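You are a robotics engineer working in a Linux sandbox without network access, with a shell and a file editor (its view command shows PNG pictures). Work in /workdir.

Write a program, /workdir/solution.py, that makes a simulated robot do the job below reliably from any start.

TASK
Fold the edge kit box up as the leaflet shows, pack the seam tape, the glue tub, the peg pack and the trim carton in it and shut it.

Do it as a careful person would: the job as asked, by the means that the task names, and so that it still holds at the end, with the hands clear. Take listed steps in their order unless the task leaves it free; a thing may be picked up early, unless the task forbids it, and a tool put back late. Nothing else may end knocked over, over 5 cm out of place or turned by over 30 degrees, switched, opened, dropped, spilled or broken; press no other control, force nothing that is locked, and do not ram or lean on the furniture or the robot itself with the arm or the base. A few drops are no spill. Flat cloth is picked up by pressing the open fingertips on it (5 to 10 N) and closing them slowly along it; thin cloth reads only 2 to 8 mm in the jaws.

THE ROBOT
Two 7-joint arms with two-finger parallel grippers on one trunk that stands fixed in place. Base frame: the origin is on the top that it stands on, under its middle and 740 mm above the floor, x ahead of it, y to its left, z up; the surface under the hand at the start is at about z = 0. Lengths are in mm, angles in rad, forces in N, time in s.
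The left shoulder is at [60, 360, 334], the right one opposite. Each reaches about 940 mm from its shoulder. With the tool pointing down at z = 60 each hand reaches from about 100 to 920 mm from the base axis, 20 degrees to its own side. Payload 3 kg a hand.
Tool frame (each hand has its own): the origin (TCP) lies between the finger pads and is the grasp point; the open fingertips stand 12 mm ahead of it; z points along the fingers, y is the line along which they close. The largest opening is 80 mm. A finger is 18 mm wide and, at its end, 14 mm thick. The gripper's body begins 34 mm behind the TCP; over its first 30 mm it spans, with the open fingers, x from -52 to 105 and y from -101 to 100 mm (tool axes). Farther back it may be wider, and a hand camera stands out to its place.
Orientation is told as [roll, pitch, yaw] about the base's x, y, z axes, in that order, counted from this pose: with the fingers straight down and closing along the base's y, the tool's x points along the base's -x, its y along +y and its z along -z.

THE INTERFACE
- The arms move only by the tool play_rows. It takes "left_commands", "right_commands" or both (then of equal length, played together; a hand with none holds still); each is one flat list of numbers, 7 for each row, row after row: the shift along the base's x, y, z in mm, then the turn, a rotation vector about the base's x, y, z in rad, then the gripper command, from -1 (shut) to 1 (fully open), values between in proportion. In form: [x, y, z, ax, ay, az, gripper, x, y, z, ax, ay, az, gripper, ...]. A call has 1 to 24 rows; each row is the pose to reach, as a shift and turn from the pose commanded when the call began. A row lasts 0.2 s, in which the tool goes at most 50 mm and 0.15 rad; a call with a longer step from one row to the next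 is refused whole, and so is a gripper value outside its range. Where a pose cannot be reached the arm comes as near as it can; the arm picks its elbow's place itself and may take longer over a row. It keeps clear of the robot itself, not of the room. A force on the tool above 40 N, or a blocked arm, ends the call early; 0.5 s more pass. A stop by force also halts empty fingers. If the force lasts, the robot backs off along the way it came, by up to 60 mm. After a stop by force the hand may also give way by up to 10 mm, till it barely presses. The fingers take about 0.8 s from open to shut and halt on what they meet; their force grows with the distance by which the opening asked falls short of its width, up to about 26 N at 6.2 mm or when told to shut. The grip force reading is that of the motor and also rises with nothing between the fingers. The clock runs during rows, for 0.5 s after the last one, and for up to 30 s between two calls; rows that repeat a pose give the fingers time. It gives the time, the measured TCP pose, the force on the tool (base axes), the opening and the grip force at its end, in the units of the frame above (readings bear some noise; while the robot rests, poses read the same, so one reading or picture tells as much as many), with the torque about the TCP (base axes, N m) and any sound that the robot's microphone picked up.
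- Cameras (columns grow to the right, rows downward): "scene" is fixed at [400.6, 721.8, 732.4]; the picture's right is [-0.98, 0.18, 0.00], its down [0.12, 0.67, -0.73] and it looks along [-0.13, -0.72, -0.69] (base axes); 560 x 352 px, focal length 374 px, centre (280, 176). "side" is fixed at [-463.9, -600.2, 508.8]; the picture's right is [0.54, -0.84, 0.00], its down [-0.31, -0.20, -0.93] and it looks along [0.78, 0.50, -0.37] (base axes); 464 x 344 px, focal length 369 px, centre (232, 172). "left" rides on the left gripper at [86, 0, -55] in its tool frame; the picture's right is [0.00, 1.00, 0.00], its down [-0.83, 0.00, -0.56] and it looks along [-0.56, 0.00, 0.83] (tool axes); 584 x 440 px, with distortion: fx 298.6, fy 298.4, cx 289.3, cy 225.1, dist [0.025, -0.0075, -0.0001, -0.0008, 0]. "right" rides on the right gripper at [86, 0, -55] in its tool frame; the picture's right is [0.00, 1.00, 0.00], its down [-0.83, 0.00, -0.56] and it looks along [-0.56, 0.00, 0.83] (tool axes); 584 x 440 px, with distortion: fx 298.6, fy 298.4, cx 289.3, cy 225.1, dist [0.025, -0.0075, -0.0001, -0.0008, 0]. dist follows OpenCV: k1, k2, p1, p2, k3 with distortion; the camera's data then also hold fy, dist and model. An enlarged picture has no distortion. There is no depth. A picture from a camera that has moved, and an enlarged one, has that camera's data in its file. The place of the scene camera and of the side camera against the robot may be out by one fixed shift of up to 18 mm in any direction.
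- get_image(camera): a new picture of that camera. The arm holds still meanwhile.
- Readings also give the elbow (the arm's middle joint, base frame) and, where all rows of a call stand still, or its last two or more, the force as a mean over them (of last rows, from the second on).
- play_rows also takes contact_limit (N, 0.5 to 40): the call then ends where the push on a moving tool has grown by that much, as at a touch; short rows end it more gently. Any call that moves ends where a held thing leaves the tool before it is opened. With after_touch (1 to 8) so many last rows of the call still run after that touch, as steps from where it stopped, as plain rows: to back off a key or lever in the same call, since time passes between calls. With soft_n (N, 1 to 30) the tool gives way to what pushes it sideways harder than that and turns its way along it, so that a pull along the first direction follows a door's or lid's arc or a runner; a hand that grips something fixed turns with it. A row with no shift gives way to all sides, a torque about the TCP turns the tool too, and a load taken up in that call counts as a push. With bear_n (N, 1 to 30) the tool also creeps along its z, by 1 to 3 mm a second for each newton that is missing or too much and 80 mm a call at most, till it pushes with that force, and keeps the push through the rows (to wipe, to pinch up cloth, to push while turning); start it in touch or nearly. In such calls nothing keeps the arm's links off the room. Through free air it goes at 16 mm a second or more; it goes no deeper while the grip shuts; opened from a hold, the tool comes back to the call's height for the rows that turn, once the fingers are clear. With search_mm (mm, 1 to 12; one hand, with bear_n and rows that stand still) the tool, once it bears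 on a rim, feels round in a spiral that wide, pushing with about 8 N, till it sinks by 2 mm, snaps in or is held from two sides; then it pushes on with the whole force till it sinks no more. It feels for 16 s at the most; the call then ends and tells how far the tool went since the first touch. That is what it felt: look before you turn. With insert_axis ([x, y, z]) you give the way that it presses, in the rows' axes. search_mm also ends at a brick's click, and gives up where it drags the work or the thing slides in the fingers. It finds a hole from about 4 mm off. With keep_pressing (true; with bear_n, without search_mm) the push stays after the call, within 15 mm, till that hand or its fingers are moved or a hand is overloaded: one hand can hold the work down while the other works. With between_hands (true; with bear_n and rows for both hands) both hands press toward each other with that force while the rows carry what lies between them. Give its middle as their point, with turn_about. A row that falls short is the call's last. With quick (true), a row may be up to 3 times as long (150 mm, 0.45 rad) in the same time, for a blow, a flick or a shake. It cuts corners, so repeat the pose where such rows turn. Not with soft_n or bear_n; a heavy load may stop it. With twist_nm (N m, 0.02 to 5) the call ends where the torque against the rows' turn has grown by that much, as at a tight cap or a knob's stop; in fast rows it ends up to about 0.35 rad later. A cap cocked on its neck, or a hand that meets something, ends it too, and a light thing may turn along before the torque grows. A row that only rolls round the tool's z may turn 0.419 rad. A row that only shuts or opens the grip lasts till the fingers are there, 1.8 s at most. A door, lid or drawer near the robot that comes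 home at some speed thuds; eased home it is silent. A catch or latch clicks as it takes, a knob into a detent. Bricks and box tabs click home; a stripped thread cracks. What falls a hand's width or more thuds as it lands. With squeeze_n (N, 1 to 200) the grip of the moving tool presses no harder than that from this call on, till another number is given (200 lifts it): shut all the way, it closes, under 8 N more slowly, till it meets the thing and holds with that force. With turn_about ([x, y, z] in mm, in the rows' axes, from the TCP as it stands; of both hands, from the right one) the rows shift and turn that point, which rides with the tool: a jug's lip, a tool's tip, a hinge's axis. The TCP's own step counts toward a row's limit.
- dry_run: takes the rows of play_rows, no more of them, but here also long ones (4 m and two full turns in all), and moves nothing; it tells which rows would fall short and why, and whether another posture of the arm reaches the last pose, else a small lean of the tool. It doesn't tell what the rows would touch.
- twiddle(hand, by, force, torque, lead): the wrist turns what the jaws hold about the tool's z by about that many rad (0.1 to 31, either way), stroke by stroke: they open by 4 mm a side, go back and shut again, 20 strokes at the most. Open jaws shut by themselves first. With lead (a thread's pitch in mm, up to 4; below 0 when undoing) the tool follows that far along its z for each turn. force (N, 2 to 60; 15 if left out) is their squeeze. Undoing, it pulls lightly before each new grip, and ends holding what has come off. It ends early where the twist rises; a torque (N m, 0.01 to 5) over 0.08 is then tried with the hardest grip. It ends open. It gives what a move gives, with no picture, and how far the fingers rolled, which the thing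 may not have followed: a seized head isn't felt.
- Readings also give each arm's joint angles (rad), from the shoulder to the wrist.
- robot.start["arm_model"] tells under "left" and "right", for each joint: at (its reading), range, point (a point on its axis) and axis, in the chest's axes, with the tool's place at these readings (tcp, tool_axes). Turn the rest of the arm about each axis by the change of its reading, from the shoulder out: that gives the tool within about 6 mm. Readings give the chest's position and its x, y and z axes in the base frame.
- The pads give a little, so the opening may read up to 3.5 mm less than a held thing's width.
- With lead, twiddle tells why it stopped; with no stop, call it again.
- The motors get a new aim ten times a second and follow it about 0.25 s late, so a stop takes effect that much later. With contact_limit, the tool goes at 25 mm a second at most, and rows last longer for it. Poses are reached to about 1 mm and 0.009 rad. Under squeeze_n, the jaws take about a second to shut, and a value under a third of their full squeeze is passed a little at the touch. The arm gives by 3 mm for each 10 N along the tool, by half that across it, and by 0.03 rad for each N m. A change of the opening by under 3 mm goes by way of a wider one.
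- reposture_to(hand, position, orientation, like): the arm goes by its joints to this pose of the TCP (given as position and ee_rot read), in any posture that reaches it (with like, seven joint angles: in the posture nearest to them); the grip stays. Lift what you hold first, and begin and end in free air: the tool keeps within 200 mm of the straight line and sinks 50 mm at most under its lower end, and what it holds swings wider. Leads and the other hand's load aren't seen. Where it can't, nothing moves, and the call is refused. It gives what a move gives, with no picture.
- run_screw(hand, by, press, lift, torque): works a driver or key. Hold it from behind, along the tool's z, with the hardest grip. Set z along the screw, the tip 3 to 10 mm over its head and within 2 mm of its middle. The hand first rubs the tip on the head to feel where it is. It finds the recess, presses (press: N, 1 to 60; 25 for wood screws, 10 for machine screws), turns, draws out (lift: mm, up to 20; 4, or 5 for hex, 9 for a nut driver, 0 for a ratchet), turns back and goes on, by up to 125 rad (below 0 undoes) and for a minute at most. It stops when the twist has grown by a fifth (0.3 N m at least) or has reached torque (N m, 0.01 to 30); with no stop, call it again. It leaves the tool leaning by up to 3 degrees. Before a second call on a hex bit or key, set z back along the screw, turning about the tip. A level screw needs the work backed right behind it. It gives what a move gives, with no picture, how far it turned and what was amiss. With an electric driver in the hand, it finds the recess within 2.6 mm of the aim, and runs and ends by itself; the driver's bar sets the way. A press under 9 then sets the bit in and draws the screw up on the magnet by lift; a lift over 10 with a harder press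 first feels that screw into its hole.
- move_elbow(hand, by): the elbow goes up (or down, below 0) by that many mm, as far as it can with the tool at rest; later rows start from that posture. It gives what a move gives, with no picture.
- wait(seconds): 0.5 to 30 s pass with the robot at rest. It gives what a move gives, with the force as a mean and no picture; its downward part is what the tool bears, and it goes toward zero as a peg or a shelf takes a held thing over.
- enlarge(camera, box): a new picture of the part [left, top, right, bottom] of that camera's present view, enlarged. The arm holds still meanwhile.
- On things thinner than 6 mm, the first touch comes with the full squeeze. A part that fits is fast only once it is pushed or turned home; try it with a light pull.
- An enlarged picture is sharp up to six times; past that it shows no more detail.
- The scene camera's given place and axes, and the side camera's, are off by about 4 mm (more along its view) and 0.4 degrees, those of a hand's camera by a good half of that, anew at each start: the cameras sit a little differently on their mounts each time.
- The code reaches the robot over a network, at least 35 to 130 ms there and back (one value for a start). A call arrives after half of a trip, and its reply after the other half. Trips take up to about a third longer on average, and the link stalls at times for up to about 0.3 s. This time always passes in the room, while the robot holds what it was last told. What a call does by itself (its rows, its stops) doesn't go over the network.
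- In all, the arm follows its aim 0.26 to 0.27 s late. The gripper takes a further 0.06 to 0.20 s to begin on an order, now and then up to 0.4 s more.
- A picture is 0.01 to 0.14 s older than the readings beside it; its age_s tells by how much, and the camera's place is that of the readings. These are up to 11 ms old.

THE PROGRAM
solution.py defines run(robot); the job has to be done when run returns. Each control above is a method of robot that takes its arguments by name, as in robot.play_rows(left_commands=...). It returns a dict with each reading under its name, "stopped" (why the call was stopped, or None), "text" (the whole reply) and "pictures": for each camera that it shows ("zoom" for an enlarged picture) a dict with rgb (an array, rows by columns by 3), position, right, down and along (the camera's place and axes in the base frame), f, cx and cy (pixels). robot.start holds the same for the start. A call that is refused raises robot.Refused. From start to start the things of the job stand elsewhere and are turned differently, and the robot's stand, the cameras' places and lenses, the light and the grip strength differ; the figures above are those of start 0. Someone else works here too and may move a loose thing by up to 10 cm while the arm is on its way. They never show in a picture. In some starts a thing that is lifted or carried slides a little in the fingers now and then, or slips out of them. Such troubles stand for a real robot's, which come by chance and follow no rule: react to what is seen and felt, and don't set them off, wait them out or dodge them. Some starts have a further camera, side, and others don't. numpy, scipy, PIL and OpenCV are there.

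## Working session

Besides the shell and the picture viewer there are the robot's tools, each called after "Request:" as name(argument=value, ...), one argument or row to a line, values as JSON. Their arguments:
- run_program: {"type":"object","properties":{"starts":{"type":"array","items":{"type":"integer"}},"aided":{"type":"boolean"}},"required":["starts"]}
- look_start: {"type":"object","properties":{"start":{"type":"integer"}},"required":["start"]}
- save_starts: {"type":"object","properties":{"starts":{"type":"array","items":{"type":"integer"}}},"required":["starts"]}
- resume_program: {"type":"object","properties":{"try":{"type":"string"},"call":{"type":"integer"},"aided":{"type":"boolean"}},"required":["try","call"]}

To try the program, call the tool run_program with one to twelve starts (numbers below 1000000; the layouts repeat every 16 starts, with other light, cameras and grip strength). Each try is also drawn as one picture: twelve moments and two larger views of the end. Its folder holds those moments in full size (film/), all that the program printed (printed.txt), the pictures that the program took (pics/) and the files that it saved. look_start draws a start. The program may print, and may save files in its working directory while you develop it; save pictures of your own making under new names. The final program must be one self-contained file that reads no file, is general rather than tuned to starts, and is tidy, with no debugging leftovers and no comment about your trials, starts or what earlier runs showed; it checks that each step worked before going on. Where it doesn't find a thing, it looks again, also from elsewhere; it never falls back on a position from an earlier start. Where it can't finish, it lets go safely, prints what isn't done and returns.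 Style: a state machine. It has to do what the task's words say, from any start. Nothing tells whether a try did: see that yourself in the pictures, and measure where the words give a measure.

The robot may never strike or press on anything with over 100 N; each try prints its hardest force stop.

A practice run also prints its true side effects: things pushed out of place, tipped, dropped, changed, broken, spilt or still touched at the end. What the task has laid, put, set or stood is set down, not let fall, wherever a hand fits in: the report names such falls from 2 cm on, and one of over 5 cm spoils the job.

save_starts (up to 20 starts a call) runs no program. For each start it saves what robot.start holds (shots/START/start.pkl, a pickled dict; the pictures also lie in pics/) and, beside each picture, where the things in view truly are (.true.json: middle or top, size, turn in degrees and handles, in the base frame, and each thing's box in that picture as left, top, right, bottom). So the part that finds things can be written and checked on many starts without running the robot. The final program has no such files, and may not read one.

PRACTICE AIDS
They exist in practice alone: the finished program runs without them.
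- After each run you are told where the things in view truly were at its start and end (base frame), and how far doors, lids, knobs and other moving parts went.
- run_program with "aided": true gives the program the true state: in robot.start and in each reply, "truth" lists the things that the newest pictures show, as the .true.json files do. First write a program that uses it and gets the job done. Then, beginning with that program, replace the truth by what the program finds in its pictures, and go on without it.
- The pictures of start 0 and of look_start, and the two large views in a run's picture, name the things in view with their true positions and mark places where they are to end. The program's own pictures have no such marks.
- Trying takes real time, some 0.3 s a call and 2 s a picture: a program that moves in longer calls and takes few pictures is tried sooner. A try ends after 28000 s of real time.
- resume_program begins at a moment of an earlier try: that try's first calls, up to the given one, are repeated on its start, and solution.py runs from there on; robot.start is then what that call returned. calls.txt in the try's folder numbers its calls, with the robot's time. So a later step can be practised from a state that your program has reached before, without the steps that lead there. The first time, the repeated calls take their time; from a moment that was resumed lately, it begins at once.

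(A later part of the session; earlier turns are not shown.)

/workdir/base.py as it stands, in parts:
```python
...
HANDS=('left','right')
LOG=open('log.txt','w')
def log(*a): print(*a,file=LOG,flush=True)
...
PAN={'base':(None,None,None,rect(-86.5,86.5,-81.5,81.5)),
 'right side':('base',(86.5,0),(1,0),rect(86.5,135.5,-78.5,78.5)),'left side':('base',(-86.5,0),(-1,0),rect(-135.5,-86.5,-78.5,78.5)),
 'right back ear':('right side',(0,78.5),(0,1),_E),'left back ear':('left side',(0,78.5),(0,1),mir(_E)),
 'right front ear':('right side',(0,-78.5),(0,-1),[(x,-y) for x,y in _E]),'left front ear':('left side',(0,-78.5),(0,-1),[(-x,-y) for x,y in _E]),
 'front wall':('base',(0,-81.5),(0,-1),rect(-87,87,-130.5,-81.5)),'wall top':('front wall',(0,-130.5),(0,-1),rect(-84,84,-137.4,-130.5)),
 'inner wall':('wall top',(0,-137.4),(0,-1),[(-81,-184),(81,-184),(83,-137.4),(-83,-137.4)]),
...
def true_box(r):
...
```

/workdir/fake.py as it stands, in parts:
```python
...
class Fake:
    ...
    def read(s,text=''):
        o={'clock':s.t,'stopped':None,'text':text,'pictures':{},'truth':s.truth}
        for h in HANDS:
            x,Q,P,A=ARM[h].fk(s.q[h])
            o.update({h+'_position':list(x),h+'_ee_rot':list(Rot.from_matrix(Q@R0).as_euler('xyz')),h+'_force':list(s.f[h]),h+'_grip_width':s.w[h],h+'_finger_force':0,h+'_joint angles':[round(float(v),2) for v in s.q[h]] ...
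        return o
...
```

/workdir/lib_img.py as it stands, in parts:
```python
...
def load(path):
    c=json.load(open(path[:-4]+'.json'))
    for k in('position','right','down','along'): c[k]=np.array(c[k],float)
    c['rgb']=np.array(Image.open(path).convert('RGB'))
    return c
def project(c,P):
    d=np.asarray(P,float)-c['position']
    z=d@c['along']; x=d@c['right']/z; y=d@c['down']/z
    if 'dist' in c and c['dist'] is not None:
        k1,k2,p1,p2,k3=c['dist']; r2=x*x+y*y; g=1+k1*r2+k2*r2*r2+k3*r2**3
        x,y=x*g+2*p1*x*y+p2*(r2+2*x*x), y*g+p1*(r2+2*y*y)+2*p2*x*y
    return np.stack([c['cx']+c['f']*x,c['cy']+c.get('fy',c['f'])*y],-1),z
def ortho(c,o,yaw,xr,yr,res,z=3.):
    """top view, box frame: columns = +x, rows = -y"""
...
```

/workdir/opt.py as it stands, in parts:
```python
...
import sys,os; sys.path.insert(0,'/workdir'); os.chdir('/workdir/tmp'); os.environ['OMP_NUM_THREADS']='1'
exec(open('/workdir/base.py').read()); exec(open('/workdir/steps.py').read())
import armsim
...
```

Request:
run_program(
  starts=[0,1,2,5,7,10,14,15],
  aided=true,
)

```text
start 0: the program ran to its end; ended at 15 s after 14 calls; force stops 0; side effects: none; picture: runs/060_start0/film.png
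truly, at the start (base frame, mm): edge kit box middle [216.0, 85.0, 2.0], turned 27.0 degrees; seam tape middle [191.0, -189.0, 10.0], turned -6.0 degrees; edge kit box inside top [215.0, 87.0, 3.0], turned 27.0 degrees; glue tub middle [266.0, -281.0, 12.0], turned -82.0 degrees; peg pack middle [83.0, -235.0, 11.0], turned 92.0 degrees; trim carton middle [406.0, -227.0, 10.0], turned 148.0 degrees; box leaflet middle [580.0, 83.0, 133.0], turned -99.0 degrees; fabric bolt middle [464.0, -480.0, 20.0], turned -89.0 degrees; edge kit box right front ear middle [363.0, 40.0, 2.0], turned to -0.0 degrees (shut 90.0, open 0.0); edge kit box inner wall middle [289.0, -59.0, 2.0], turned to 0.0 degrees (shut 90.0, open 0.0); edge kit box wall top middle [276.0, -34.0, 2.0], turned to -0.0 degrees (shut 90.0, open 0.0); edge kit box right side middle [315.0, 135.0, 2.0], turned to 0.0 degrees (shut 90.0, open 0.0); edge kit box front wall middle [264.0, -10.0, 2.0], turned to -0.0 degrees (shut 90.0, open 0.0)
truly, at the end (base frame, mm): edge kit box middle [216.0, 85.0, 2.0], turned 27.0 degrees; seam tape middle [191.0, -189.0, 10.0], turned -6.0 degrees; edge kit box inside top [215.0, 87.0, 3.0], turned 27.0 degrees; glue tub middle [266.0, -281.0, 12.0], turned -82.0 degrees; peg pack middle [83.0, -235.0, 11.0], turned 92.0 degrees; trim carton middle [406.0, -227.0, 10.0], turned 148.0 degrees; edge kit box right side middle [315.0, 135.0, 2.0], turned to 0.0 degrees (shut 90.0, open 0.0); edge kit box right back ear middle [267.0, 230.0, 2.0], turned to 0.0 degrees (shut 90.0, open 0.0); edge kit box inner wall middle [289.0, -59.0, 2.0], turned to 0.0 degrees (shut 90.0, open 0.0); edge kit box wall top middle [276.0, -34.0, 2.0], turned to -0.0 degrees (shut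 90.0, open 0.0); edge kit box right front ear middle [363.0, 40.0, 2.0], turned to -0.0 degrees (shut 90.0, open 0.0); edge kit box back wall middle [167.0, 180.0, 2.0], turned to -0.0 degrees (shut 90.0, open 0.0); edge kit box front wall middle [264.0, -10.0, 2.0], turned to -0.0 degrees (shut 90.0, open 0.0); edge kit box right lid wing middle [210.0, 318.0, 2.0], turned to 0.0 degrees (shut 90.0, open 0.0); edge kit box left front ear middle [165.0, -61.0, 2.0], turned to -0.0 degrees (shut 90.0, open 0.0); box leaflet middle [580.0, 83.0, 133.0], turned -99.0 degrees
truly, parts that move: edge kit box right front ear turns from 90 (shut) to 0 (open) degrees: -0 at the start, -0 to -0 on the way, -0 at the end; edge kit box inner wall turns from 90 (shut) to 0 (open) degrees: 0 at the start, 0 to 0 on the way, 0 at the end; edge kit box wall top turns from 90 (shut) to 0 (open) degrees: -0 at the start, -0 to -0 on the way, -0 at the end; edge kit box right side turns from 90 (shut) to 0 (open) degrees: 0 at the start, 0 to 0 on the way, 0 at the end; edge kit box front wall turns from 90 (shut) to 0 (open) degrees: -0 at the start, -0 to -0 on the way, -0 at the end; edge kit box right back ear turns from 90 (shut) to 0 (open) degrees: 0 at the start, 0 to 0 on the way, 0 at the end; edge kit box back wall turns from 90 (shut) to 0 (open) degrees: -0 at the start, -0 to -0 on the way, -0 at the end; edge kit box right lid wing turns from 90 (shut) to 0 (open) degrees: 0 at the start, 0 to 0 on the way, 0 at the end

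start 1: the program ran to its end; ended at 14 s after 12 calls; force stops 0; side effects: none; picture: runs/060_start1/film.png
truly, at the start (base frame, mm): edge kit box middle [246.0, -175.0, 2.0], turned 19.0 degrees; seam tape middle [248.0, -511.0, 10.0], turned 173.0 degrees; edge kit box inside top [245.0, -173.0, 3.0], turned 19.0 degrees; glue tub middle [141.0, -576.0, 12.0], turned -8.0 degrees; peg pack middle [412.0, -487.0, 11.0], turned 135.0 degrees; trim carton middle [255.0, -629.0, 10.0], turned 100.0 degrees; box leaflet middle [570.0, -217.0, 133.0], turned -91.0 degrees; edge kit box right back ear middle [316.0, -39.0, 2.0], turned to 0.0 degrees (shut 90.0, open 0.0); edge kit box inner wall middle [299.0, -328.0, 2.0], turned to 0.0 degrees (shut 90.0, open 0.0); edge kit box right side middle [351.0, -138.0, 2.0], turned to 0.0 degrees (shut 90.0, open 0.0); edge kit box wall top middle [290.0, -302.0, 2.0], turned to -0.0 degrees (shut 90.0, open 0.0); edge kit box right front ear middle [386.0, -240.0, 2.0], turned to -0.0 degrees (shut 90.0, open 0.0); edge kit box right lid wing middle [272.0, 57.0, 2.0], turned to 0.0 degrees (shut 90.0, open 0.0); edge kit box front wall middle [280.0, -275.0, 2.0], turned to -0.0 degrees (shut 90.0, open 0.0); edge kit box left front ear middle [176.0, -313.0, 2.0], turned to -0.0 degrees (shut 90.0, open 0.0); edge kit box back wall middle [211.0, -75.0, 2.0], turned to -0.0 degrees (shut 90.0, open 0.0)
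truly, at the end (base frame, mm): edge kit box middle [246.0, -175.0, 2.0], turned 19.0 degrees; seam tape middle [248.0, -511.0, 10.0], turned 173.0 degrees; edge kit box inside top [245.0, -173.0, 3.0], turned 19.0 degrees; glue tub middle [141.0, -576.0, 12.0], turned -8.0 degrees; peg pack middle [412.0, -487.0, 11.0], turned 135.0 degrees; trim carton middle [255.0, -629.0, 10.0], turned 100.0 degrees; edge kit box right side middle [351.0, -138.0, 2.0], turned to 0.0 degrees (shut 90.0, open 0.0); edge kit box right front ear middle [386.0, -240.0, 2.0], turned to -0.0 degrees (shut 90.0, open 0.0); edge kit box front wall middle [280.0, -275.0, 2.0], turned to -0.0 degrees (shut 90.0, open 0.0); edge kit box right lid wing middle [272.0, 57.0, 2.0], turned to 0.0 degrees (shut 90.0, open 0.0); edge kit box right back ear middle [316.0, -39.0, 2.0], turned to 0.0 degrees (shut 90.0, open 0.0); edge kit box wall top middle [290.0, -302.0, 2.0], turned to -0.0 degrees (shut 90.0, open 0.0); edge kit box back wall middle [211.0, -75.0, 2.0], turned to -0.0 degrees (shut 90.0, open 0.0); edge kit box inner wall middle [299.0, -328.0, 2.0], turned to 0.0 degrees (shut 90.0, open 0.0); edge kit box left side middle [141.0, -211.0, 2.0], turned to 0.0 degrees (shut 90.0, open 0.0); box leaflet middle [570.0, -217.0, 133.0], turned -91.0 degrees
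truly, parts that move: edge kit box right back ear turns from 90 (shut) to 0 (open) degrees: 0 at the start, 0 to 0 on the way, 0 at the end; edge kit box inner wall turns from 90 (shut) to 0 (open) degrees: 0 at the start, 0 to 0 on the way, 0 at the end; edge kit box right side turns from 90 (shut) to 0 (open) degrees: 0 at the start, 0 to 0 on the way, 0 at the end; edge kit box wall top turns from 90 (shut) to 0 (open) degrees: -0 at the start, -0 to -0 on the way, -0 at the end; edge kit box right front ear turns from 90 (shut) to 0 (open) degrees: -0 at the start, -0 to -0 on the way, -0 at the end; edge kit box right lid wing turns from 90 (shut) to 0 (open) degrees: 0 at the start, 0 to 0 on the way, 0 at the end; edge kit box front wall turns from 90 (shut) to 0 (open) degrees: -0 at the start, -0 to -0 on the way, -0 at the end; edge kit box left front ear turns from 90 (shut) to 0 (open) degrees: -0 at the start, -0 to -0 on the way, -0 at the end

start 2: the program ran to its end; ended at 14 s after 14 calls; force stops 0; side effects: none; picture: runs/060_start2/film.png
truly, at the start (base frame, mm): edge kit box middle [215.0, 113.0, 2.0], turned -25.0 degrees; seam tape middle [340.0, -171.0, 10.0], turned -112.0 degrees; edge kit box inside top [215.0, 114.0, 3.0], turned -25.0 degrees; glue tub middle [84.0, -198.0, 12.0], turned -74.0 degrees; peg pack middle [410.0, -301.0, 11.0], turned -171.0 degrees; trim carton middle [230.0, -270.0, 10.0], turned -180.0 degrees; fabric bolt middle [464.0, -480.0, 20.0], turned -89.0 degrees; box leaflet middle [577.0, 42.0, 133.0], turned -88.0 degrees
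truly, at the end (base frame, mm): edge kit box middle [215.0, 113.0, 2.0], turned -25.0 degrees; seam tape middle [340.0, -171.0, 10.0], turned -112.0 degrees; edge kit box inside top [215.0, 114.0, 3.0], turned -25.0 degrees; glue tub middle [84.0, -198.0, 12.0], turned -74.0 degrees; peg pack middle [410.0, -301.0, 11.0], turned -171.0 degrees; trim carton middle [230.0, -270.0, 10.0], turned -180.0 degrees; edge kit box right back ear middle [359.0, 163.0, 2.0], turned to 0.0 degrees (shut 90.0, open 0.0); edge kit box back wall middle [259.0, 209.0, 2.0], turned to -0.0 degrees (shut 90.0, open 0.0); edge kit box right side middle [316.0, 67.0, 2.0], turned to 0.0 degrees (shut 90.0, open 0.0); edge kit box right lid wing middle [394.0, 262.0, 2.0], turned to 0.0 degrees (shut 90.0, open 0.0); edge kit box lid middle [301.0, 301.0, 2.0], turned to 0.0 degrees (shut 90.0, open 0.0); edge kit box right front ear middle [271.0, -31.0, 2.0], turned to -0.0 degrees (shut 90.0, open 0.0); edge kit box left back ear middle [158.0, 255.0, 2.0], turned to 0.0 degrees (shut 90.0, open 0.0); edge kit box left side middle [114.0, 159.0, 2.0], turned to 0.0 degrees (shut 90.0, open 0.0); edge kit box left lid wing middle [210.0, 346.0, 2.0], turned to 0.0 degrees (shut 90.0, open 0.0); edge kit box front wall middle [170.0, 16.0, 2.0], turned to -0.0 degrees (shut 90.0, open 0.0)
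truly, parts that move: edge kit box right back ear turns from 90 (shut) to 0 (open) degrees: 0 at the start, 0 to 0 on the way, 0 at the end; edge kit box right lid wing turns from 90 (shut) to 0 (open) degrees: 0 at the start, 0 to 0 on the way, 0 at the end; edge kit box right side turns from 90 (shut) to 0 (open) degrees: 0 at the start, 0 to 0 on the way, 0 at the end; edge kit box back wall turns from 90 (shut) to 0 (open) degrees: -0 at the start, -0 to -0 on the way, -0 at the end; edge kit box lid turns from 90 (shut) to 0 (open) degrees: 0 at the start, 0 to 0 on the way, 0 at the end; edge kit box right front ear turns from 90 (shut) to 0 (open) degrees: -0 at the start, -0 to -0 on the way, -0 at the end; edge kit box lid flap turns from 90 (shut) to 0 (open) degrees: 0 at the start, 0 to 0 on the way, 0 at the end; edge kit box left back ear turns from 90 (shut) to 0 (open) degrees: 0 at the start, 0 to 0 on the way, 0 at the end

start 5: the program ran to its end; ended at 15 s after 14 calls; force stops 0; side effects: none; picture: runs/060_start5/film.png
truly, at the start (base frame, mm): edge kit box middle [216.0, 161.0, 2.0], turned -8.0 degrees; seam tape middle [202.0, -117.0, 10.0], turned -103.0 degrees; edge kit box inside top [216.0, 163.0, 3.0], turned -8.0 degrees; glue tub middle [91.0, -244.0, 12.0], turned 95.0 degrees; peg pack middle [491.0, -75.0, 11.0], turned -17.0 degrees; trim carton middle [363.0, -182.0, 10.0], turned -42.0 degrees; box leaflet middle [585.0, 271.0, 133.0], turned -90.0 degrees; fabric bolt middle [464.0, -380.0, 20.0], turned -89.0 degrees; edge kit box right side middle [326.0, 147.0, 2.0], turned to 0.0 degrees (shut 90.0, open 0.0); edge kit box right back ear middle [340.0, 252.0, 2.0], turned to 0.0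 degrees (shut 90.0, open 0.0); edge kit box right front ear middle [312.0, 40.0, 2.0], turned to -0.0 degrees (shut 90.0, open 0.0); edge kit box right lid wing middle [344.0, 357.0, 2.0], turned to 0.0 degrees (shut 90.0, open 0.0)
truly, at the end (base frame, mm): edge kit box middle [216.0, 161.0, 2.0], turned -8.0 degrees; seam tape middle [202.0, -117.0, 10.0], turned -103.0 degrees; edge kit box inside top [216.0, 163.0, 3.0], turned -8.0 degrees; glue tub middle [91.0, -244.0, 12.0], turned 95.0 degrees; peg pack middle [491.0, -75.0, 11.0], turned -17.0 degrees; trim carton middle [363.0, -182.0, 10.0], turned -42.0 degrees; edge kit box right side middle [326.0, 147.0, 2.0], turned to 0.0 degrees (shut 90.0, open 0.0); edge kit box right back ear middle [340.0, 252.0, 2.0], turned to 0.0 degrees (shut 90.0, open 0.0); edge kit box back wall middle [230.0, 267.0, 2.0], turned to -0.0 degrees (shut 90.0, open 0.0); edge kit box right front ear middle [312.0, 40.0, 2.0], turned to -0.0 degrees (shut 90.0, open 0.0); edge kit box front wall middle [202.0, 56.0, 2.0], turned to -0.0 degrees (shut 90.0, open 0.0); edge kit box wall top middle [198.0, 28.0, 2.0], turned to -0.0 degrees (shut 90.0, open 0.0); edge kit box right lid wing middle [344.0, 357.0, 2.0], turned to 0.0 degrees (shut 90.0, open 0.0); edge kit box inner wall middle [195.0, 1.0, 2.0], turned to 0.0 degrees (shut 90.0, open 0.0); edge kit box left side middle [106.0, 176.0, 2.0], turned to 0.0 degrees (shut 90.0, open 0.0); edge kit box lid middle [243.0, 367.0, 2.0], turned to 0.0 degrees (shut 90.0, open 0.0)
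truly, parts that move: edge kit box right side turns from 90 (shut) to 0 (open) degrees: 0 at the start, 0 to 0 on the way, 0 at the end; edge kit box right back ear turns from 90 (shut) to 0 (open) degrees: 0 at the start, 0 to 0 on the way, 0 at the end; edge kit box right front ear turns from 90 (shut) to 0 (open) degrees: -0 at the start, -0 to -0 on the way, -0 at the end; edge kit box right lid wing turns from 90 (shut) to 0 (open) degrees: 0 at the start, 0 to 0 on the way, 0 at the end; edge kit box back wall turns from 90 (shut) to 0 (open) degrees: -0 at the start, -0 to -0 on the way, -0 at the end; edge kit box front wall turns from 90 (shut) to 0 (open) degrees: -0 at the start, -0 to -0 on the way, -0 at the end; edge kit box wall top turns from 90 (shut) to 0 (open) degrees: -0 at the start, -0 to -0 on the way, -0 at the end; edge kit box inner wall turns from 90 (shut) to 0 (open) degrees: 0 at the start, 0 to 0 on the way, 0 at the end

start 7: the program ran to its end; ended at 13 s after 14 calls; force stops 0; side effects: none; picture: runs/060_start7/film.png
truly, at the start (base frame, mm): edge kit box middle [325.0, 174.0, 2.0], turned 36.0 degrees; seam tape middle [364.0, -192.0, 10.0], turned -130.0 degrees; edge kit box inside top [324.0, 175.0, 3.0], turned 36.0 degrees; glue tub middle [245.0, -118.0, 12.0], turned 60.0 degrees; peg pack middle [118.0, -54.0, 11.0], turned 159.0 degrees; trim carton middle [212.0, -17.0, 10.0], turned 72.0 degrees; box leaflet middle [608.0, 180.0, 133.0], turned -90.0 degrees; fabric bolt middle [464.0, -380.0, 20.0], turned -89.0 degrees; edge kit box right front ear middle [478.0, 153.0, 2.0], turned to -0.0 degrees (shut 90.0, open 0.0); edge kit box right side middle [414.0, 240.0, 2.0], turned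 to 0.0 degrees (shut 90.0, open 0.0); edge kit box front wall middle [388.0, 88.0, 2.0], turned to -0.0 degrees (shut 90.0, open 0.0); edge kit box inner wall middle [420.0, 44.0, 2.0], turned to 0.0 degrees (shut 90.0, open 0.0); edge kit box wall top middle [404.0, 66.0, 2.0], turned to -0.0 degrees (shut 90.0, open 0.0); edge kit box right back ear middle [351.0, 325.0, 2.0], turned to 0.0 degrees (shut 90.0, open 0.0); edge kit box left front ear middle [299.0, 22.0, 2.0], turned to -0.0 degrees (shut 90.0, open 0.0); edge kit box back wall middle [262.0, 259.0, 2.0], turned to -0.0 degrees (shut 90.0, open 0.0)
truly, at the end (base frame, mm): edge kit box middle [325.0, 174.0, 2.0], turned 36.0 degrees; seam tape middle [364.0, -192.0, 10.0], turned -130.0 degrees; edge kit box inside top [324.0, 175.0, 3.0], turned 36.0 degrees; glue tub middle [245.0, -118.0, 12.0], turned 60.0 degrees; peg pack middle [118.0, -54.0, 11.0], turned 159.0 degrees; trim carton middle [212.0, -17.0, 10.0], turned 72.0 degrees; edge kit box left side middle [235.0, 108.0, 2.0], turned to 0.0 degrees (shut 90.0, open 0.0); edge kit box back wall middle [262.0, 259.0, 2.0], turned to -0.0 degrees (shut 90.0, open 0.0); edge kit box front wall middle [388.0, 88.0, 2.0], turned to -0.0 degrees (shut 90.0, open 0.0); edge kit box right side middle [414.0, 240.0, 2.0], turned to 0.0 degrees (shut 90.0, open 0.0); edge kit box left back ear middle [173.0, 193.0, 2.0], turned to 0.0 degrees (shut 90.0, open 0.0); edge kit box wall top middle [404.0, 66.0, 2.0], turned to -0.0 degrees (shut 90.0, open 0.0); edge kit box left front ear middle [299.0, 22.0, 2.0], turned to -0.0 degrees (shut 90.0, open 0.0); edge kit box right back ear middle [351.0, 325.0, 2.0], turned to 0.0 degrees (shut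 90.0, open 0.0); edge kit box inner wall middle [420.0, 44.0, 2.0], turned to 0.0 degrees (shut 90.0, open 0.0); edge kit box right front ear middle [478.0, 153.0, 2.0], turned to -0.0 degrees (shut 90.0, open 0.0)
truly, parts that move: edge kit box right front ear turns from 90 (shut) to 0 (open) degrees: -0 at the start, -0 to -0 on the way, -0 at the end; edge kit box right side turns from 90 (shut) to 0 (open) degrees: 0 at the start, 0 to 0 on the way, 0 at the end; edge kit box front wall turns from 90 (shut) to 0 (open) degrees: -0 at the start, -0 to -0 on the way, -0 at the end; edge kit box inner wall turns from 90 (shut) to 0 (open) degrees: 0 at the start, 0 to 0 on the way, 0 at the end; edge kit box wall top turns from 90 (shut) to 0 (open) degrees: -0 at the start, -0 to -0 on the way, -0 at the end; edge kit box right back ear turns from 90 (shut) to 0 (open) degrees: 0 at the start, 0 to 0 on the way, 0 at the end; edge kit box left front ear turns from 90 (shut) to 0 (open) degrees: -0 at the start, -0 to -0 on the way, -0 at the end; edge kit box back wall turns from 90 (shut) to 0 (open) degrees: -0 at the start, -0 to -0 on the way, -0 at the end

start 10: the program ran to its end; ended at 14 s after 16 calls; force stops 0; side effects: none; picture: runs/060_start10/film.png
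truly, at the start (base frame, mm): edge kit box middle [215.0, 172.0, 2.0], turned -2.0 degrees; seam tape middle [43.0, -121.0, 10.0], turned 37.0 degrees; edge kit box inside top [215.0, 174.0, 3.0], turned -2.0 degrees; glue tub middle [254.0, -109.0, 12.0], turned -107.0 degrees; peg pack middle [298.0, -269.0, 11.0], turned -113.0 degrees; trim carton middle [3.0, -223.0, 10.0], turned 152.0 degrees; box leaflet middle [520.0, 246.0, 133.0], turned -80.0 degrees; fabric bolt middle [414.0, -430.0, 20.0], turned -89.0 degrees; edge kit box right side middle [326.0, 169.0, 2.0], turned to 0.0 degrees (shut 90.0, open 0.0); edge kit box right front ear middle [322.0, 61.0, 2.0], turned to -0.0 degrees (shut 90.0, open 0.0); edge kit box right back ear middle [329.0, 275.0, 2.0], turned to 0.0 degrees (shut 90.0, open 0.0)
truly, at the end (base frame, mm): edge kit box middle [215.0, 172.0, 2.0], turned -2.0 degrees; seam tape middle [43.0, -121.0, 10.0], turned 37.0 degrees; edge kit box inside top [215.0, 174.0, 3.0], turned -2.0 degrees; glue tub middle [254.0, -109.0, 12.0], turned -107.0 degrees; peg pack middle [298.0, -269.0, 11.0], turned -113.0 degrees; trim carton middle [3.0, -223.0, 10.0], turned 152.0 degrees; edge kit box right side middle [326.0, 169.0, 2.0], turned to 0.0 degrees (shut 90.0, open 0.0); edge kit box right back ear middle [329.0, 275.0, 2.0], turned to 0.0 degrees (shut 90.0, open 0.0); box leaflet middle [520.0, 246.0, 133.0], turned -80.0 degrees; edge kit box right front ear middle [322.0, 61.0, 2.0], turned to -0.0 degrees (shut 90.0, open 0.0); edge kit box back wall middle [218.0, 279.0, 2.0], turned to -0.0 degrees (shut 90.0, open 0.0); edge kit box front wall middle [211.0, 66.0, 2.0], turned to -0.0 degrees (shut 90.0, open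 0.0); edge kit box wall top middle [211.0, 38.0, 2.0], turned to -0.0 degrees (shut 90.0, open 0.0); edge kit box inner wall middle [210.0, 11.0, 2.0], turned to 0.0 degrees (shut 90.0, open 0.0); edge kit box left side middle [104.0, 176.0, 2.0], turned to 0.0 degrees (shut 90.0, open 0.0); edge kit box right lid wing middle [322.0, 380.0, 2.0], turned to 0.0 degrees (shut 90.0, open 0.0)
truly, parts that move: edge kit box right side turns from 90 (shut) to 0 (open) degrees: 0 at the start, 0 to 0 on the way, 0 at the end; edge kit box right front ear turns from 90 (shut) to 0 (open) degrees: -0 at the start, -0 to -0 on the way, -0 at the end; edge kit box right back ear turns from 90 (shut) to 0 (open) degrees: 0 at the start, 0 to 0 on the way, 0 at the end; edge kit box front wall turns from 90 (shut) to 0 (open) degrees: -0 at the start, -0 to -0 on the way, -0 at the end; edge kit box wall top turns from 90 (shut) to 0 (open) degrees: -0 at the start, -0 to -0 on the way, -0 at the end; edge kit box back wall turns from 90 (shut) to 0 (open) degrees: -0 at the start, -0 to -0 on the way, -0 at the end; edge kit box inner wall turns from 90 (shut) to 0 (open) degrees: 0 at the start, 0 to 0 on the way, 0 at the end; edge kit box right lid wing turns from 90 (shut) to 0 (open) degrees: 0 at the start, 0 to 0 on the way, 0 at the end

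start 14: the program ran to its end; ended at 14 s after 12 calls; force stops 0; side effects: none; picture: runs/060_start14/film.png
truly, at the start (base frame, mm): edge kit box middle [241.0, 88.0, 2.0], turned 13.0 degrees; seam tape middle [176.0, -234.0, 10.0], turned -162.0 degrees; edge kit box inside top [241.0, 89.0, 3.0], turned 13.0 degrees; glue tub middle [141.0, -135.0, 12.0], turned 59.0 degrees; peg pack middle [297.0, -173.0, 11.0], turned -134.0 degrees; trim carton middle [427.0, -149.0, 10.0], turned 99.0 degrees; box leaflet middle [572.0, 236.0, 133.0], turned -95.0 degrees; fabric bolt middle [464.0, -380.0, 20.0], turned -89.0 degrees; edge kit box right front ear middle [374.0, 8.0, 2.0], turned to -0.0 degrees (shut 90.0, open 0.0); edge kit box right side middle [350.0, 113.0, 2.0], turned to 0.0 degrees (shut 90.0, open 0.0); edge kit box inner wall middle [278.0, -70.0, 2.0], turned to 0.0 degrees (shut 90.0, open 0.0)
truly, at the end (base frame, mm): edge kit box middle [241.0, 88.0, 2.0], turned 13.0 degrees; seam tape middle [176.0, -234.0, 10.0], turned -162.0 degrees; edge kit box inside top [241.0, 89.0, 3.0], turned 13.0 degrees; glue tub middle [141.0, -135.0, 12.0], turned 59.0 degrees; peg pack middle [297.0, -173.0, 11.0], turned -134.0 degrees; trim carton middle [427.0, -149.0, 10.0], turned 99.0 degrees; edge kit box right back ear middle [326.0, 216.0, 2.0], turned to 0.0 degrees (shut 90.0, open 0.0); edge kit box right side middle [350.0, 113.0, 2.0], turned to 0.0 degrees (shut 90.0, open 0.0); edge kit box back wall middle [217.0, 191.0, 2.0], turned to -0.0 degrees (shut 90.0, open 0.0); edge kit box inner wall middle [278.0, -70.0, 2.0], turned to 0.0 degrees (shut 90.0, open 0.0); edge kit box wall top middle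 [272.0, -43.0, 2.0], turned to -0.0 degrees (shut 90.0, open 0.0); edge kit box right lid wing middle [292.0, 315.0, 2.0], turned to 0.0 degrees (shut 90.0, open 0.0); edge kit box front wall middle [265.0, -16.0, 2.0], turned to -0.0 degrees (shut 90.0, open 0.0); edge kit box lid middle [195.0, 290.0, 2.0], turned to 0.0 degrees (shut 90.0, open 0.0); edge kit box right front ear middle [374.0, 8.0, 2.0], turned to -0.0 degrees (shut 90.0, open 0.0); box leaflet middle [572.0, 236.0, 133.0], turned -95.0 degrees
truly, parts that move: edge kit box right front ear turns from 90 (shut) to 0 (open) degrees: -0 at the start, -0 to -0 on the way, -0 at the end; edge kit box right side turns from 90 (shut) to 0 (open) degrees: 0 at the start, 0 to 0 on the way, 0 at the end; edge kit box inner wall turns from 90 (shut) to 0 (open) degrees: 0 at the start, 0 to 0 on the way, 0 at the end; edge kit box right back ear turns from 90 (shut) to 0 (open) degrees: 0 at the start, 0 to 0 on the way, 0 at the end; edge kit box back wall turns from 90 (shut) to 0 (open) degrees: -0 at the start, -0 to -0 on the way, -0 at the end; edge kit box right lid wing turns from 90 (shut) to 0 (open) degrees: 0 at the start, 0 to 0 on the way, 0 at the end; edge kit box front wall turns from 90 (shut) to 0 (open) degrees: -0 at the start, -0 to -0 on the way, -0 at the end; edge kit box wall top turns from 90 (shut) to 0 (open) degrees: -0 at the start, -0 to -0 on the way, -0 at the end

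start 15: the program ran to its end; ended at 14 s after 12 calls; force stops 0; side effects: none; picture: runs/060_start15/film.png
truly, at the start (base frame, mm): edge kit box middle [322.0, 178.0, 2.0], turned 14.0 degrees; seam tape middle [213.0, -56.0, 10.0], turned -52.0 degrees; edge kit box inside top [322.0, 179.0, 3.0], turned 14.0 degrees; glue tub middle [260.0, -336.0, 12.0], turned -139.0 degrees; peg pack middle [398.0, -298.0, 11.0], turned 68.0 degrees; trim carton middle [288.0, -187.0, 10.0], turned -101.0 degrees; box leaflet middle [597.0, 165.0, 133.0], turned -92.0 degrees; fabric bolt middle [464.0, -480.0, 20.0], turned -89.0 degrees; edge kit box right front ear middle [457.0, 101.0, 2.0], turned to -0.0 degrees (shut 90.0, open 0.0); edge kit box right side middle [430.0, 205.0, 2.0], turned to 0.0 degrees (shut 90.0, open 0.0); edge kit box wall top middle [356.0, 48.0, 2.0], turned to -0.0 degrees (shut 90.0, open 0.0); edge kit box inner wall middle [363.0, 21.0, 2.0], turned to 0.0 degrees (shut 90.0, open 0.0); edge kit box front wall middle [349.0, 75.0, 2.0], turned to -0.0 degrees (shut 90.0, open 0.0); edge kit box right back ear middle [404.0, 308.0, 2.0], turned to 0.0 degrees (shut 90.0, open 0.0)
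truly, at the end (base frame, mm): edge kit box middle [322.0, 178.0, 2.0], turned 14.0 degrees; seam tape middle [213.0, -56.0, 10.0], turned -52.0 degrees; edge kit box inside top [322.0, 179.0, 3.0], turned 14.0 degrees; glue tub middle [260.0, -336.0, 12.0], turned -139.0 degrees; peg pack middle [398.0, -298.0, 11.0], turned 68.0 degrees; trim carton middle [288.0, -187.0, 10.0], turned -101.0 degrees; edge kit box left side middle [215.0, 150.0, 2.0], turned to 0.0 degrees (shut 90.0, open 0.0); edge kit box front wall middle [349.0, 75.0, 2.0], turned to -0.0 degrees (shut 90.0, open 0.0); edge kit box back wall middle [296.0, 281.0, 2.0], turned to -0.0 degrees (shut 90.0, open 0.0); edge kit box right side middle [430.0, 205.0, 2.0], turned to 0.0 degrees (shut 90.0, open 0.0); edge kit box wall top middle [356.0, 48.0, 2.0], turned to -0.0 degrees (shut 90.0, open 0.0); edge kit box left front ear middle [242.0, 46.0, 2.0], turned to -0.0 degrees (shut 90.0, open 0.0); edge kit box left back ear middle [189.0, 252.0, 2.0], turned to 0.0 degrees (shut 90.0, open 0.0); edge kit box inner wall middle [363.0, 21.0, 2.0], turned to 0.0 degrees (shut 90.0, open 0.0); edge kit box right front ear middle [457.0, 101.0, 2.0], turned to -0.0 degrees (shut 90.0, open 0.0); edge kit box right back ear middle [404.0, 308.0, 2.0], turned to 0.0 degrees (shut 90.0, open 0.0)
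truly, parts that move: edge kit box right front ear turns from 90 (shut) to 0 (open) degrees: -0 at the start, -0 to -0 on the way, -0 at the end; edge kit box right side turns from 90 (shut) to 0 (open) degrees: 0 at the start, 0 to 0 on the way, 0 at the end; edge kit box wall top turns from 90 (shut) to 0 (open) degrees: -0 at the start, -0 to -0 on the way, -0 at the end; edge kit box inner wall turns from 90 (shut) to 0 (open) degrees: 0 at the start, 0 to 0 on the way, 0 at the end; edge kit box front wall turns from 90 (shut) to 0 (open) degrees: -0 at the start, -0 to -0 on the way, -0 at the end; edge kit box right back ear turns from 90 (shut) to 0 (open) degrees: 0 at the start, 0 to 0 on the way, 0 at the end; edge kit box back wall turns from 90 (shut) to 0 (open) degrees: -0 at the start, -0 to -0 on the way, -0 at the end; edge kit box left side turns from 90 (shut) to 0 (open) degrees: 0 at the start, 0 to 0 on the way, 0 at the end
```

```bash
cd /workdir; sed -n 29,50p tmp/top.txt; cat runs/060_start10/log.txt | cut -c1-700; grep -H "^B\|NOTE" runs/060*/log.txt | cut -c1-150
```

```text
15:24:14
  PID USER      PR  NI    VIRT    RES    SHR S  %CPU  %MEM     TIME+ COMMAND
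    1 root      10 -10   70764  17084  10164 S   5.0   0.4   0:18.49 process_a+
 3937 agent     20   0  251544  74000  33924 S   5.0   1.8   0:00.42 python3.13
    2 root      20   0       0      0      0 S   0.0   0.0   0:00.00 kthreadd
    3 root      20   0       0      0      0 S   0.0   0.0   0:00.00 pool_work+
    4 root       0 -20       0      0      0 I   0.0   0.0   0:00.00 kworker/R+
15:24:19
  PID USER      PR  NI    VIRT    RES    SHR S  %CPU  %MEM     TIME+ COMMAND
    1 root      10 -10   70824  17148  10164 S   0.0   0.4   0:18.54 process_a+
    2 root      20   0       0      0      0 S   0.0   0.0   0:00.00 kthreadd
    3 root      20   0       0      0      0 S   0.0   0.0   0:00.00 pool_work+
    4 root       0 -20       0      0      0 I   0.0   0.0   0:00.00 kworker/R+
    5 root       0 -20       0      0      0 I   0.0   0.0   0:00.00 kworker/R+
15:24:24
  PID USER      PR  NI    VIRT    RES    SHR S  %CPU  %MEM     TIME+ COMMAND
 3359 root      20   0       0      0      0 I   5.0   0.0   0:00.25 kworker/1+
 3710 root      20   0       0      0      0 I   5.0   0.0   0:00.11 kworker/0+
 3921 agent     20   0   19620  15932   8780 S   5.0   0.4   0:00.09 python3.13
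 3927 agent     20   0  254560  77180  33956 S   5.0   1.9   0:00.53 python3.13
    1 root      10 -10   71092  17448  10164 S   0.0   0.4   0:18.59 process_a+
15:24:29
C 2.8 4.559509992599487 [0.421, -0.457, 0.124, 2.539, 0.063, 1.058, 0.501] [0.091, -0.632, 0.129, 2.67, 0.086, 1.101, 0.157]
A2 5.7 9.598829746246338 [0.555, -0.164, 0.195, 2.178, 0.421, 1.585, 0.646] [0.058, -0.571, 0.024, 2.527, 0.054, 1.78, 0.068]
A1 9.4 14.658633947372437 [0.304, -0.553, -0.152, 2.588, 0.033, 1.684, 0.19] [0.304, -0.164, 0.429, 2.243, 0.442, 1.538, 0.585]
B 13.7 21.09244465827942 [0.784, -0.67, -0.147, 2.885, -0.11, 0.923, -0.833] [0.497, -0.672, 0.164, 2.883, 0.129, 0.927, -1.021]
seam tape [  43. -121.   10.] left 0.5 {'stopped': None, 'text': "left hand would fall short: row 1, 2 (row 1: the arm would meet the robot's body; short by 91.0 mm and 0.0 rad; no clear posture reaches the last pose from here; it does with the tool turned by [0.0, 0.262, 0.0] rad about the base axes)", 'left hand would fall short': "row 1, 2 (row 1: the arm would meet the robot's body; short by 91.0 mm and 0.0 rad; no clear posture reaches the last pose from here; it does with the tool turned by [0.0, 0.262, 0.0] rad about the base axes)"}
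seam tape [  43. -121.   10.] right 0.3 {'stopped': None, 'text': 'right hand would fall short: row 1, 2 (row 1: joint 2, 4 at its end (1 is at the shoulder); short by 158.0 mm and 0.0 rad; another posture of the arm reaches the last pose)', 'right hand would fall short': 'row 1, 2 (row 1: joint 2, 4 at its end (1 is at the shoulder); short by 158.0 mm and 0.0 rad; another posture of the arm reaches the last pose)'}
trim carton [   3. -223.   10.] left 0.5 {'stopped': None, 'text': 'left hand would fall short: row 1, 2 (row 1: the arm would meet the other arm; short by 56.0 mm and 0.0 rad; no clear posture reaches the last pose from here; it does with the tool turned by [-0.262, 0.0, 0.0] rad about the base axes)', 'left hand would fall short': 'row 1, 2 (row 1: the arm would meet the other arm; short by 56.0 mm and 0.0 rad; no clear posture reaches the last pose from here; it does with the tool turned by [-0.262, 0.0, 0.0] rad about the base axes)'}
trim carton [   3. -223.   10.] right 0.3 {'stopped': None, 'text': 'right hand would fall short: row 1, 2 (row 1: joint 2, 4 at its end (1 is at the shoulder); short by 240.0 mm and 0.0 rad; no clear posture reaches the last pose from here)', 'right hand would fall short': 'row 1, 2 (row 1: joint 2, 4 at its end (1 is at the shoulder); short by 240.0 mm and 0.0 rad; no clear posture reaches the last pose from here)'}
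runs/060_start0/log.txt:B 14.3 20.093789100646973 [0.853, -0.677, -0.22, 2.883, -0.175, 0.929, -0.782] [0.304, -0.703, 0.374, 2.876, 0.293, 0.951, -1.
runs/060_start1/log.txt:B 13.8 18.330416917800903 [0.895, -0.681, -0.271, 2.876, -0.204, 0.942, -0.761] [0.405, -0.682, 0.269, 2.882, 0.209, 0.935, -1
runs/060_start10/log.txt:B 13.7 21.09244465827942 [0.784, -0.67, -0.147, 2.885, -0.11, 0.923, -0.833] [0.497, -0.672, 0.164, 2.883, 0.129, 0.927, -1.0
runs/060_start14/log.txt:B 14.0 17.66984462738037 [0.894, -0.684, -0.265, 2.882, -0.208, 0.937, -0.757] [0.428, -0.677, 0.244, 2.876, 0.185, 0.939, -1
runs/060_start15/log.txt:B 13.9 20.101703643798828 [0.705, -0.661, -0.061, 2.882, -0.049, 0.925, -0.885] [0.501, -0.668, 0.164, 2.885, 0.122, 0.923, -
runs/060_start2/log.txt:B 13.7 17.823892831802368 [0.829, -0.674, -0.192, 2.882, -0.155, 0.929, -0.801] [0.264, -0.712, 0.417, 2.873, 0.326, 0.965, -1
runs/060_start5/log.txt:B 14.5 20.6941020488739 [0.73, -0.665, -0.084, 2.885, -0.068, 0.918, -0.866] [0.442, -0.679, 0.227, 2.882, 0.176, 0.937, -1.05
runs/060_start7/log.txt:B 12.9 17.38987946510315 [0.677, -0.658, -0.03, 2.883, -0.021, 0.922, -0.906] [0.578, -0.67, 0.073, 2.887, 0.063, 0.92, -0.97]
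```

```bash
cd /workdir && python3 - <<'EOF'
import pickle,numpy as np,cv2
from PIL import Image
rows=[]
for s in(10,1):
    o=pickle.load(open(f'runs/060_start{s}/survey.pkl','rb'))
    for h in('left','right'): rows.append(np.hstack([cv2.resize(p['rgb'],(350,264),interpolation=cv2.INTER_AREA) for t,hh,p,_ in o if hh==h]))
Image.fromarray(np.vstack(rows)).save('tmp/v.png')
EOF
```

```text
(no output)
```

View /workdir/tmp/v.png

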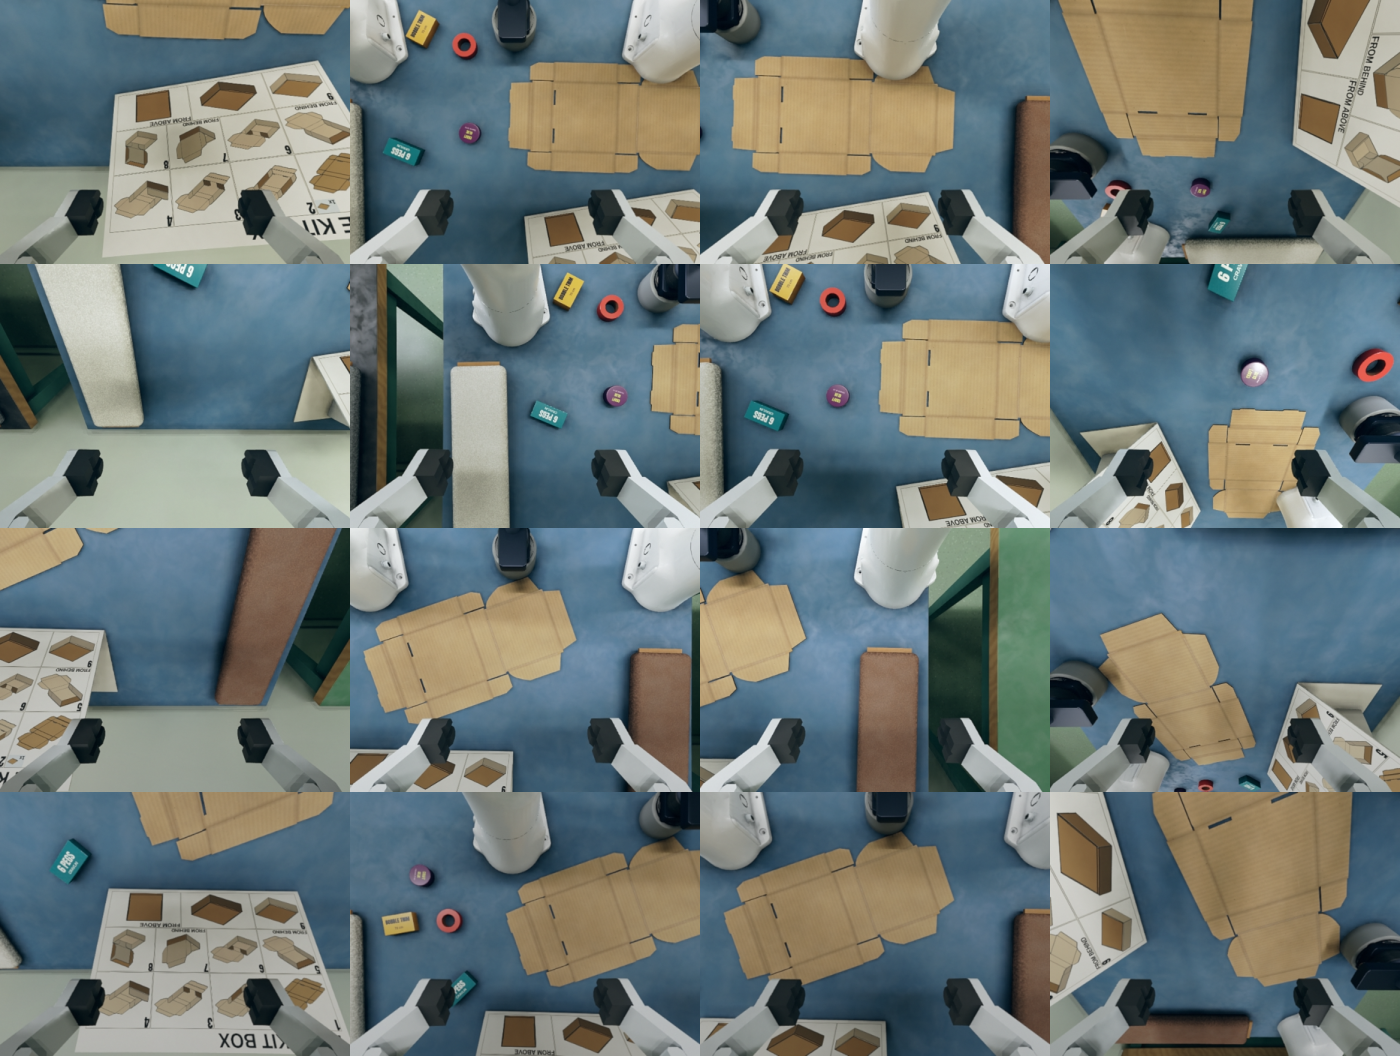

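```bash
cd /workdir && cat > tmp/c1.py <<'EOF'
import pickle,numpy as np,cv2,sys,json,glob
sys.path.insert(0,'/workdir')
from lib_img import *
np.set_printoptions(precision=0,suppress=True,linewidth=200)
S={}
def samp(p,P):
    uv,z=project(p,P); h,w=p['rgb'].shape[:2]; ok=(z>0)&(uv[:,0]>2)&(uv[:,0]<w-2)&(uv[:,1]>2)&(uv[:,1]<h*0.7)
    if ok.mean()<0.9: return None
    return np.median(p['rgb'][uv[ok,1].astype(int),uv[ok,0].astype(int)],0)
for s in(0,1,2,5,7,10,14,15):
    o=pickle.load(open(f'/workdir/runs/060_start{s}/survey.pkl','rb')); T={t['name']:t for x in o for t in x[3]}
    for tag,h,p,tr in o:
        for t in tr:
            n=t['name']
            if n in('seam tape','glue tub','peg pack','trim carton','edge kit box'):
                a=np.linspace(0,6.28,24); r={'seam tape':22,'glue tub':20,'peg pack':17,'trim carton':19,'edge kit box':60}[n]
                c=samp(p,np.c_[t['centre'][0]+r*np.cos(a),t['centre'][1]+r*np.sin(a),np.full(24,t['size'][2])])
                if c is not None: S.setdefault(n,[]).append(c)
                if n!='edge kit box':
                    c=samp(p,np.c_[t['centre'][0]+62*np.cos(a),t['centre'][1]+62*np.sin(a),np.zeros(24)])
                    if c is not None: S.setdefault('table',[]).append(c)
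for n,v in S.items():
    v=np.array(v); hsv=cv2.cvtColor((v[None]/255).astype('f'),cv2.COLOR_RGB2HSV)[0]*[1,100,100]
    if n=='seam tape': hsv[:,0]=(hsv[:,0]+180)%360-180
    print(n,len(v),*[f'{k}{np.percentile(hsv[:,i],[0,10,50,90,100])}' for i,k in enumerate('HSV')])
EOF
python3 tmp/c1.py
python3 - <<'EOF'
import pickle,numpy as np,cv2,sys
sys.path.insert(0,'/workdir')
from lib_img import *
from PIL import Image
exec(open('/workdir/base.py').read().replace("open('log.txt','w')","None"))
o=pickle.load(open('/workdir/runs/060_start1/survey.pkl','rb'))
p=[x[2] for x in o if x[0]=='A1' and x[1]=='right'][0]
X=true_box({'truth':[t for x in o for t in x[3]]})
im,ok=ortho(p,X.o,X.yaw,(-150,150),(-200,340),0.4); im=im.copy()
for n in PAN:
    P=np.array(PAN[n][3]); cv2.polylines(im,[np.int32(np.c_[(P[:,0]+150)/0.4,(340-P[:,1])/0.4])],True,(255,0,0),1)
Image.fromarray(np.rot90(im,-1)).save('/workdir/tmp/v.png')
EOF
```

```text
trim carton 26 H[35. 40. 45. 48. 50.] S[14. 23. 58. 74. 76.] V[66. 72. 80. 97. 99.]
table 89 H[185. 189. 202. 204. 207.] S[15. 21. 36. 43. 48.] V[36. 42. 51. 60. 68.]
edge kit box 28 H[35. 36. 37. 39. 42.] S[34. 35. 42. 50. 54.] V[55. 57. 67. 81. 86.]
seam tape 29 H[-10.   2.   6.   9.  15.] S[25. 32. 56. 71. 74.] V[56. 72. 79. 90. 94.]
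glue tub 27 H[268. 292. 307. 333. 356.] S[14. 17. 35. 48. 53.] V[31. 38. 44. 60. 72.]
peg pack 21 H[153. 169. 181. 183. 186.] S[16. 26. 47. 54. 77.] V[47. 48. 55. 61. 64.]
```

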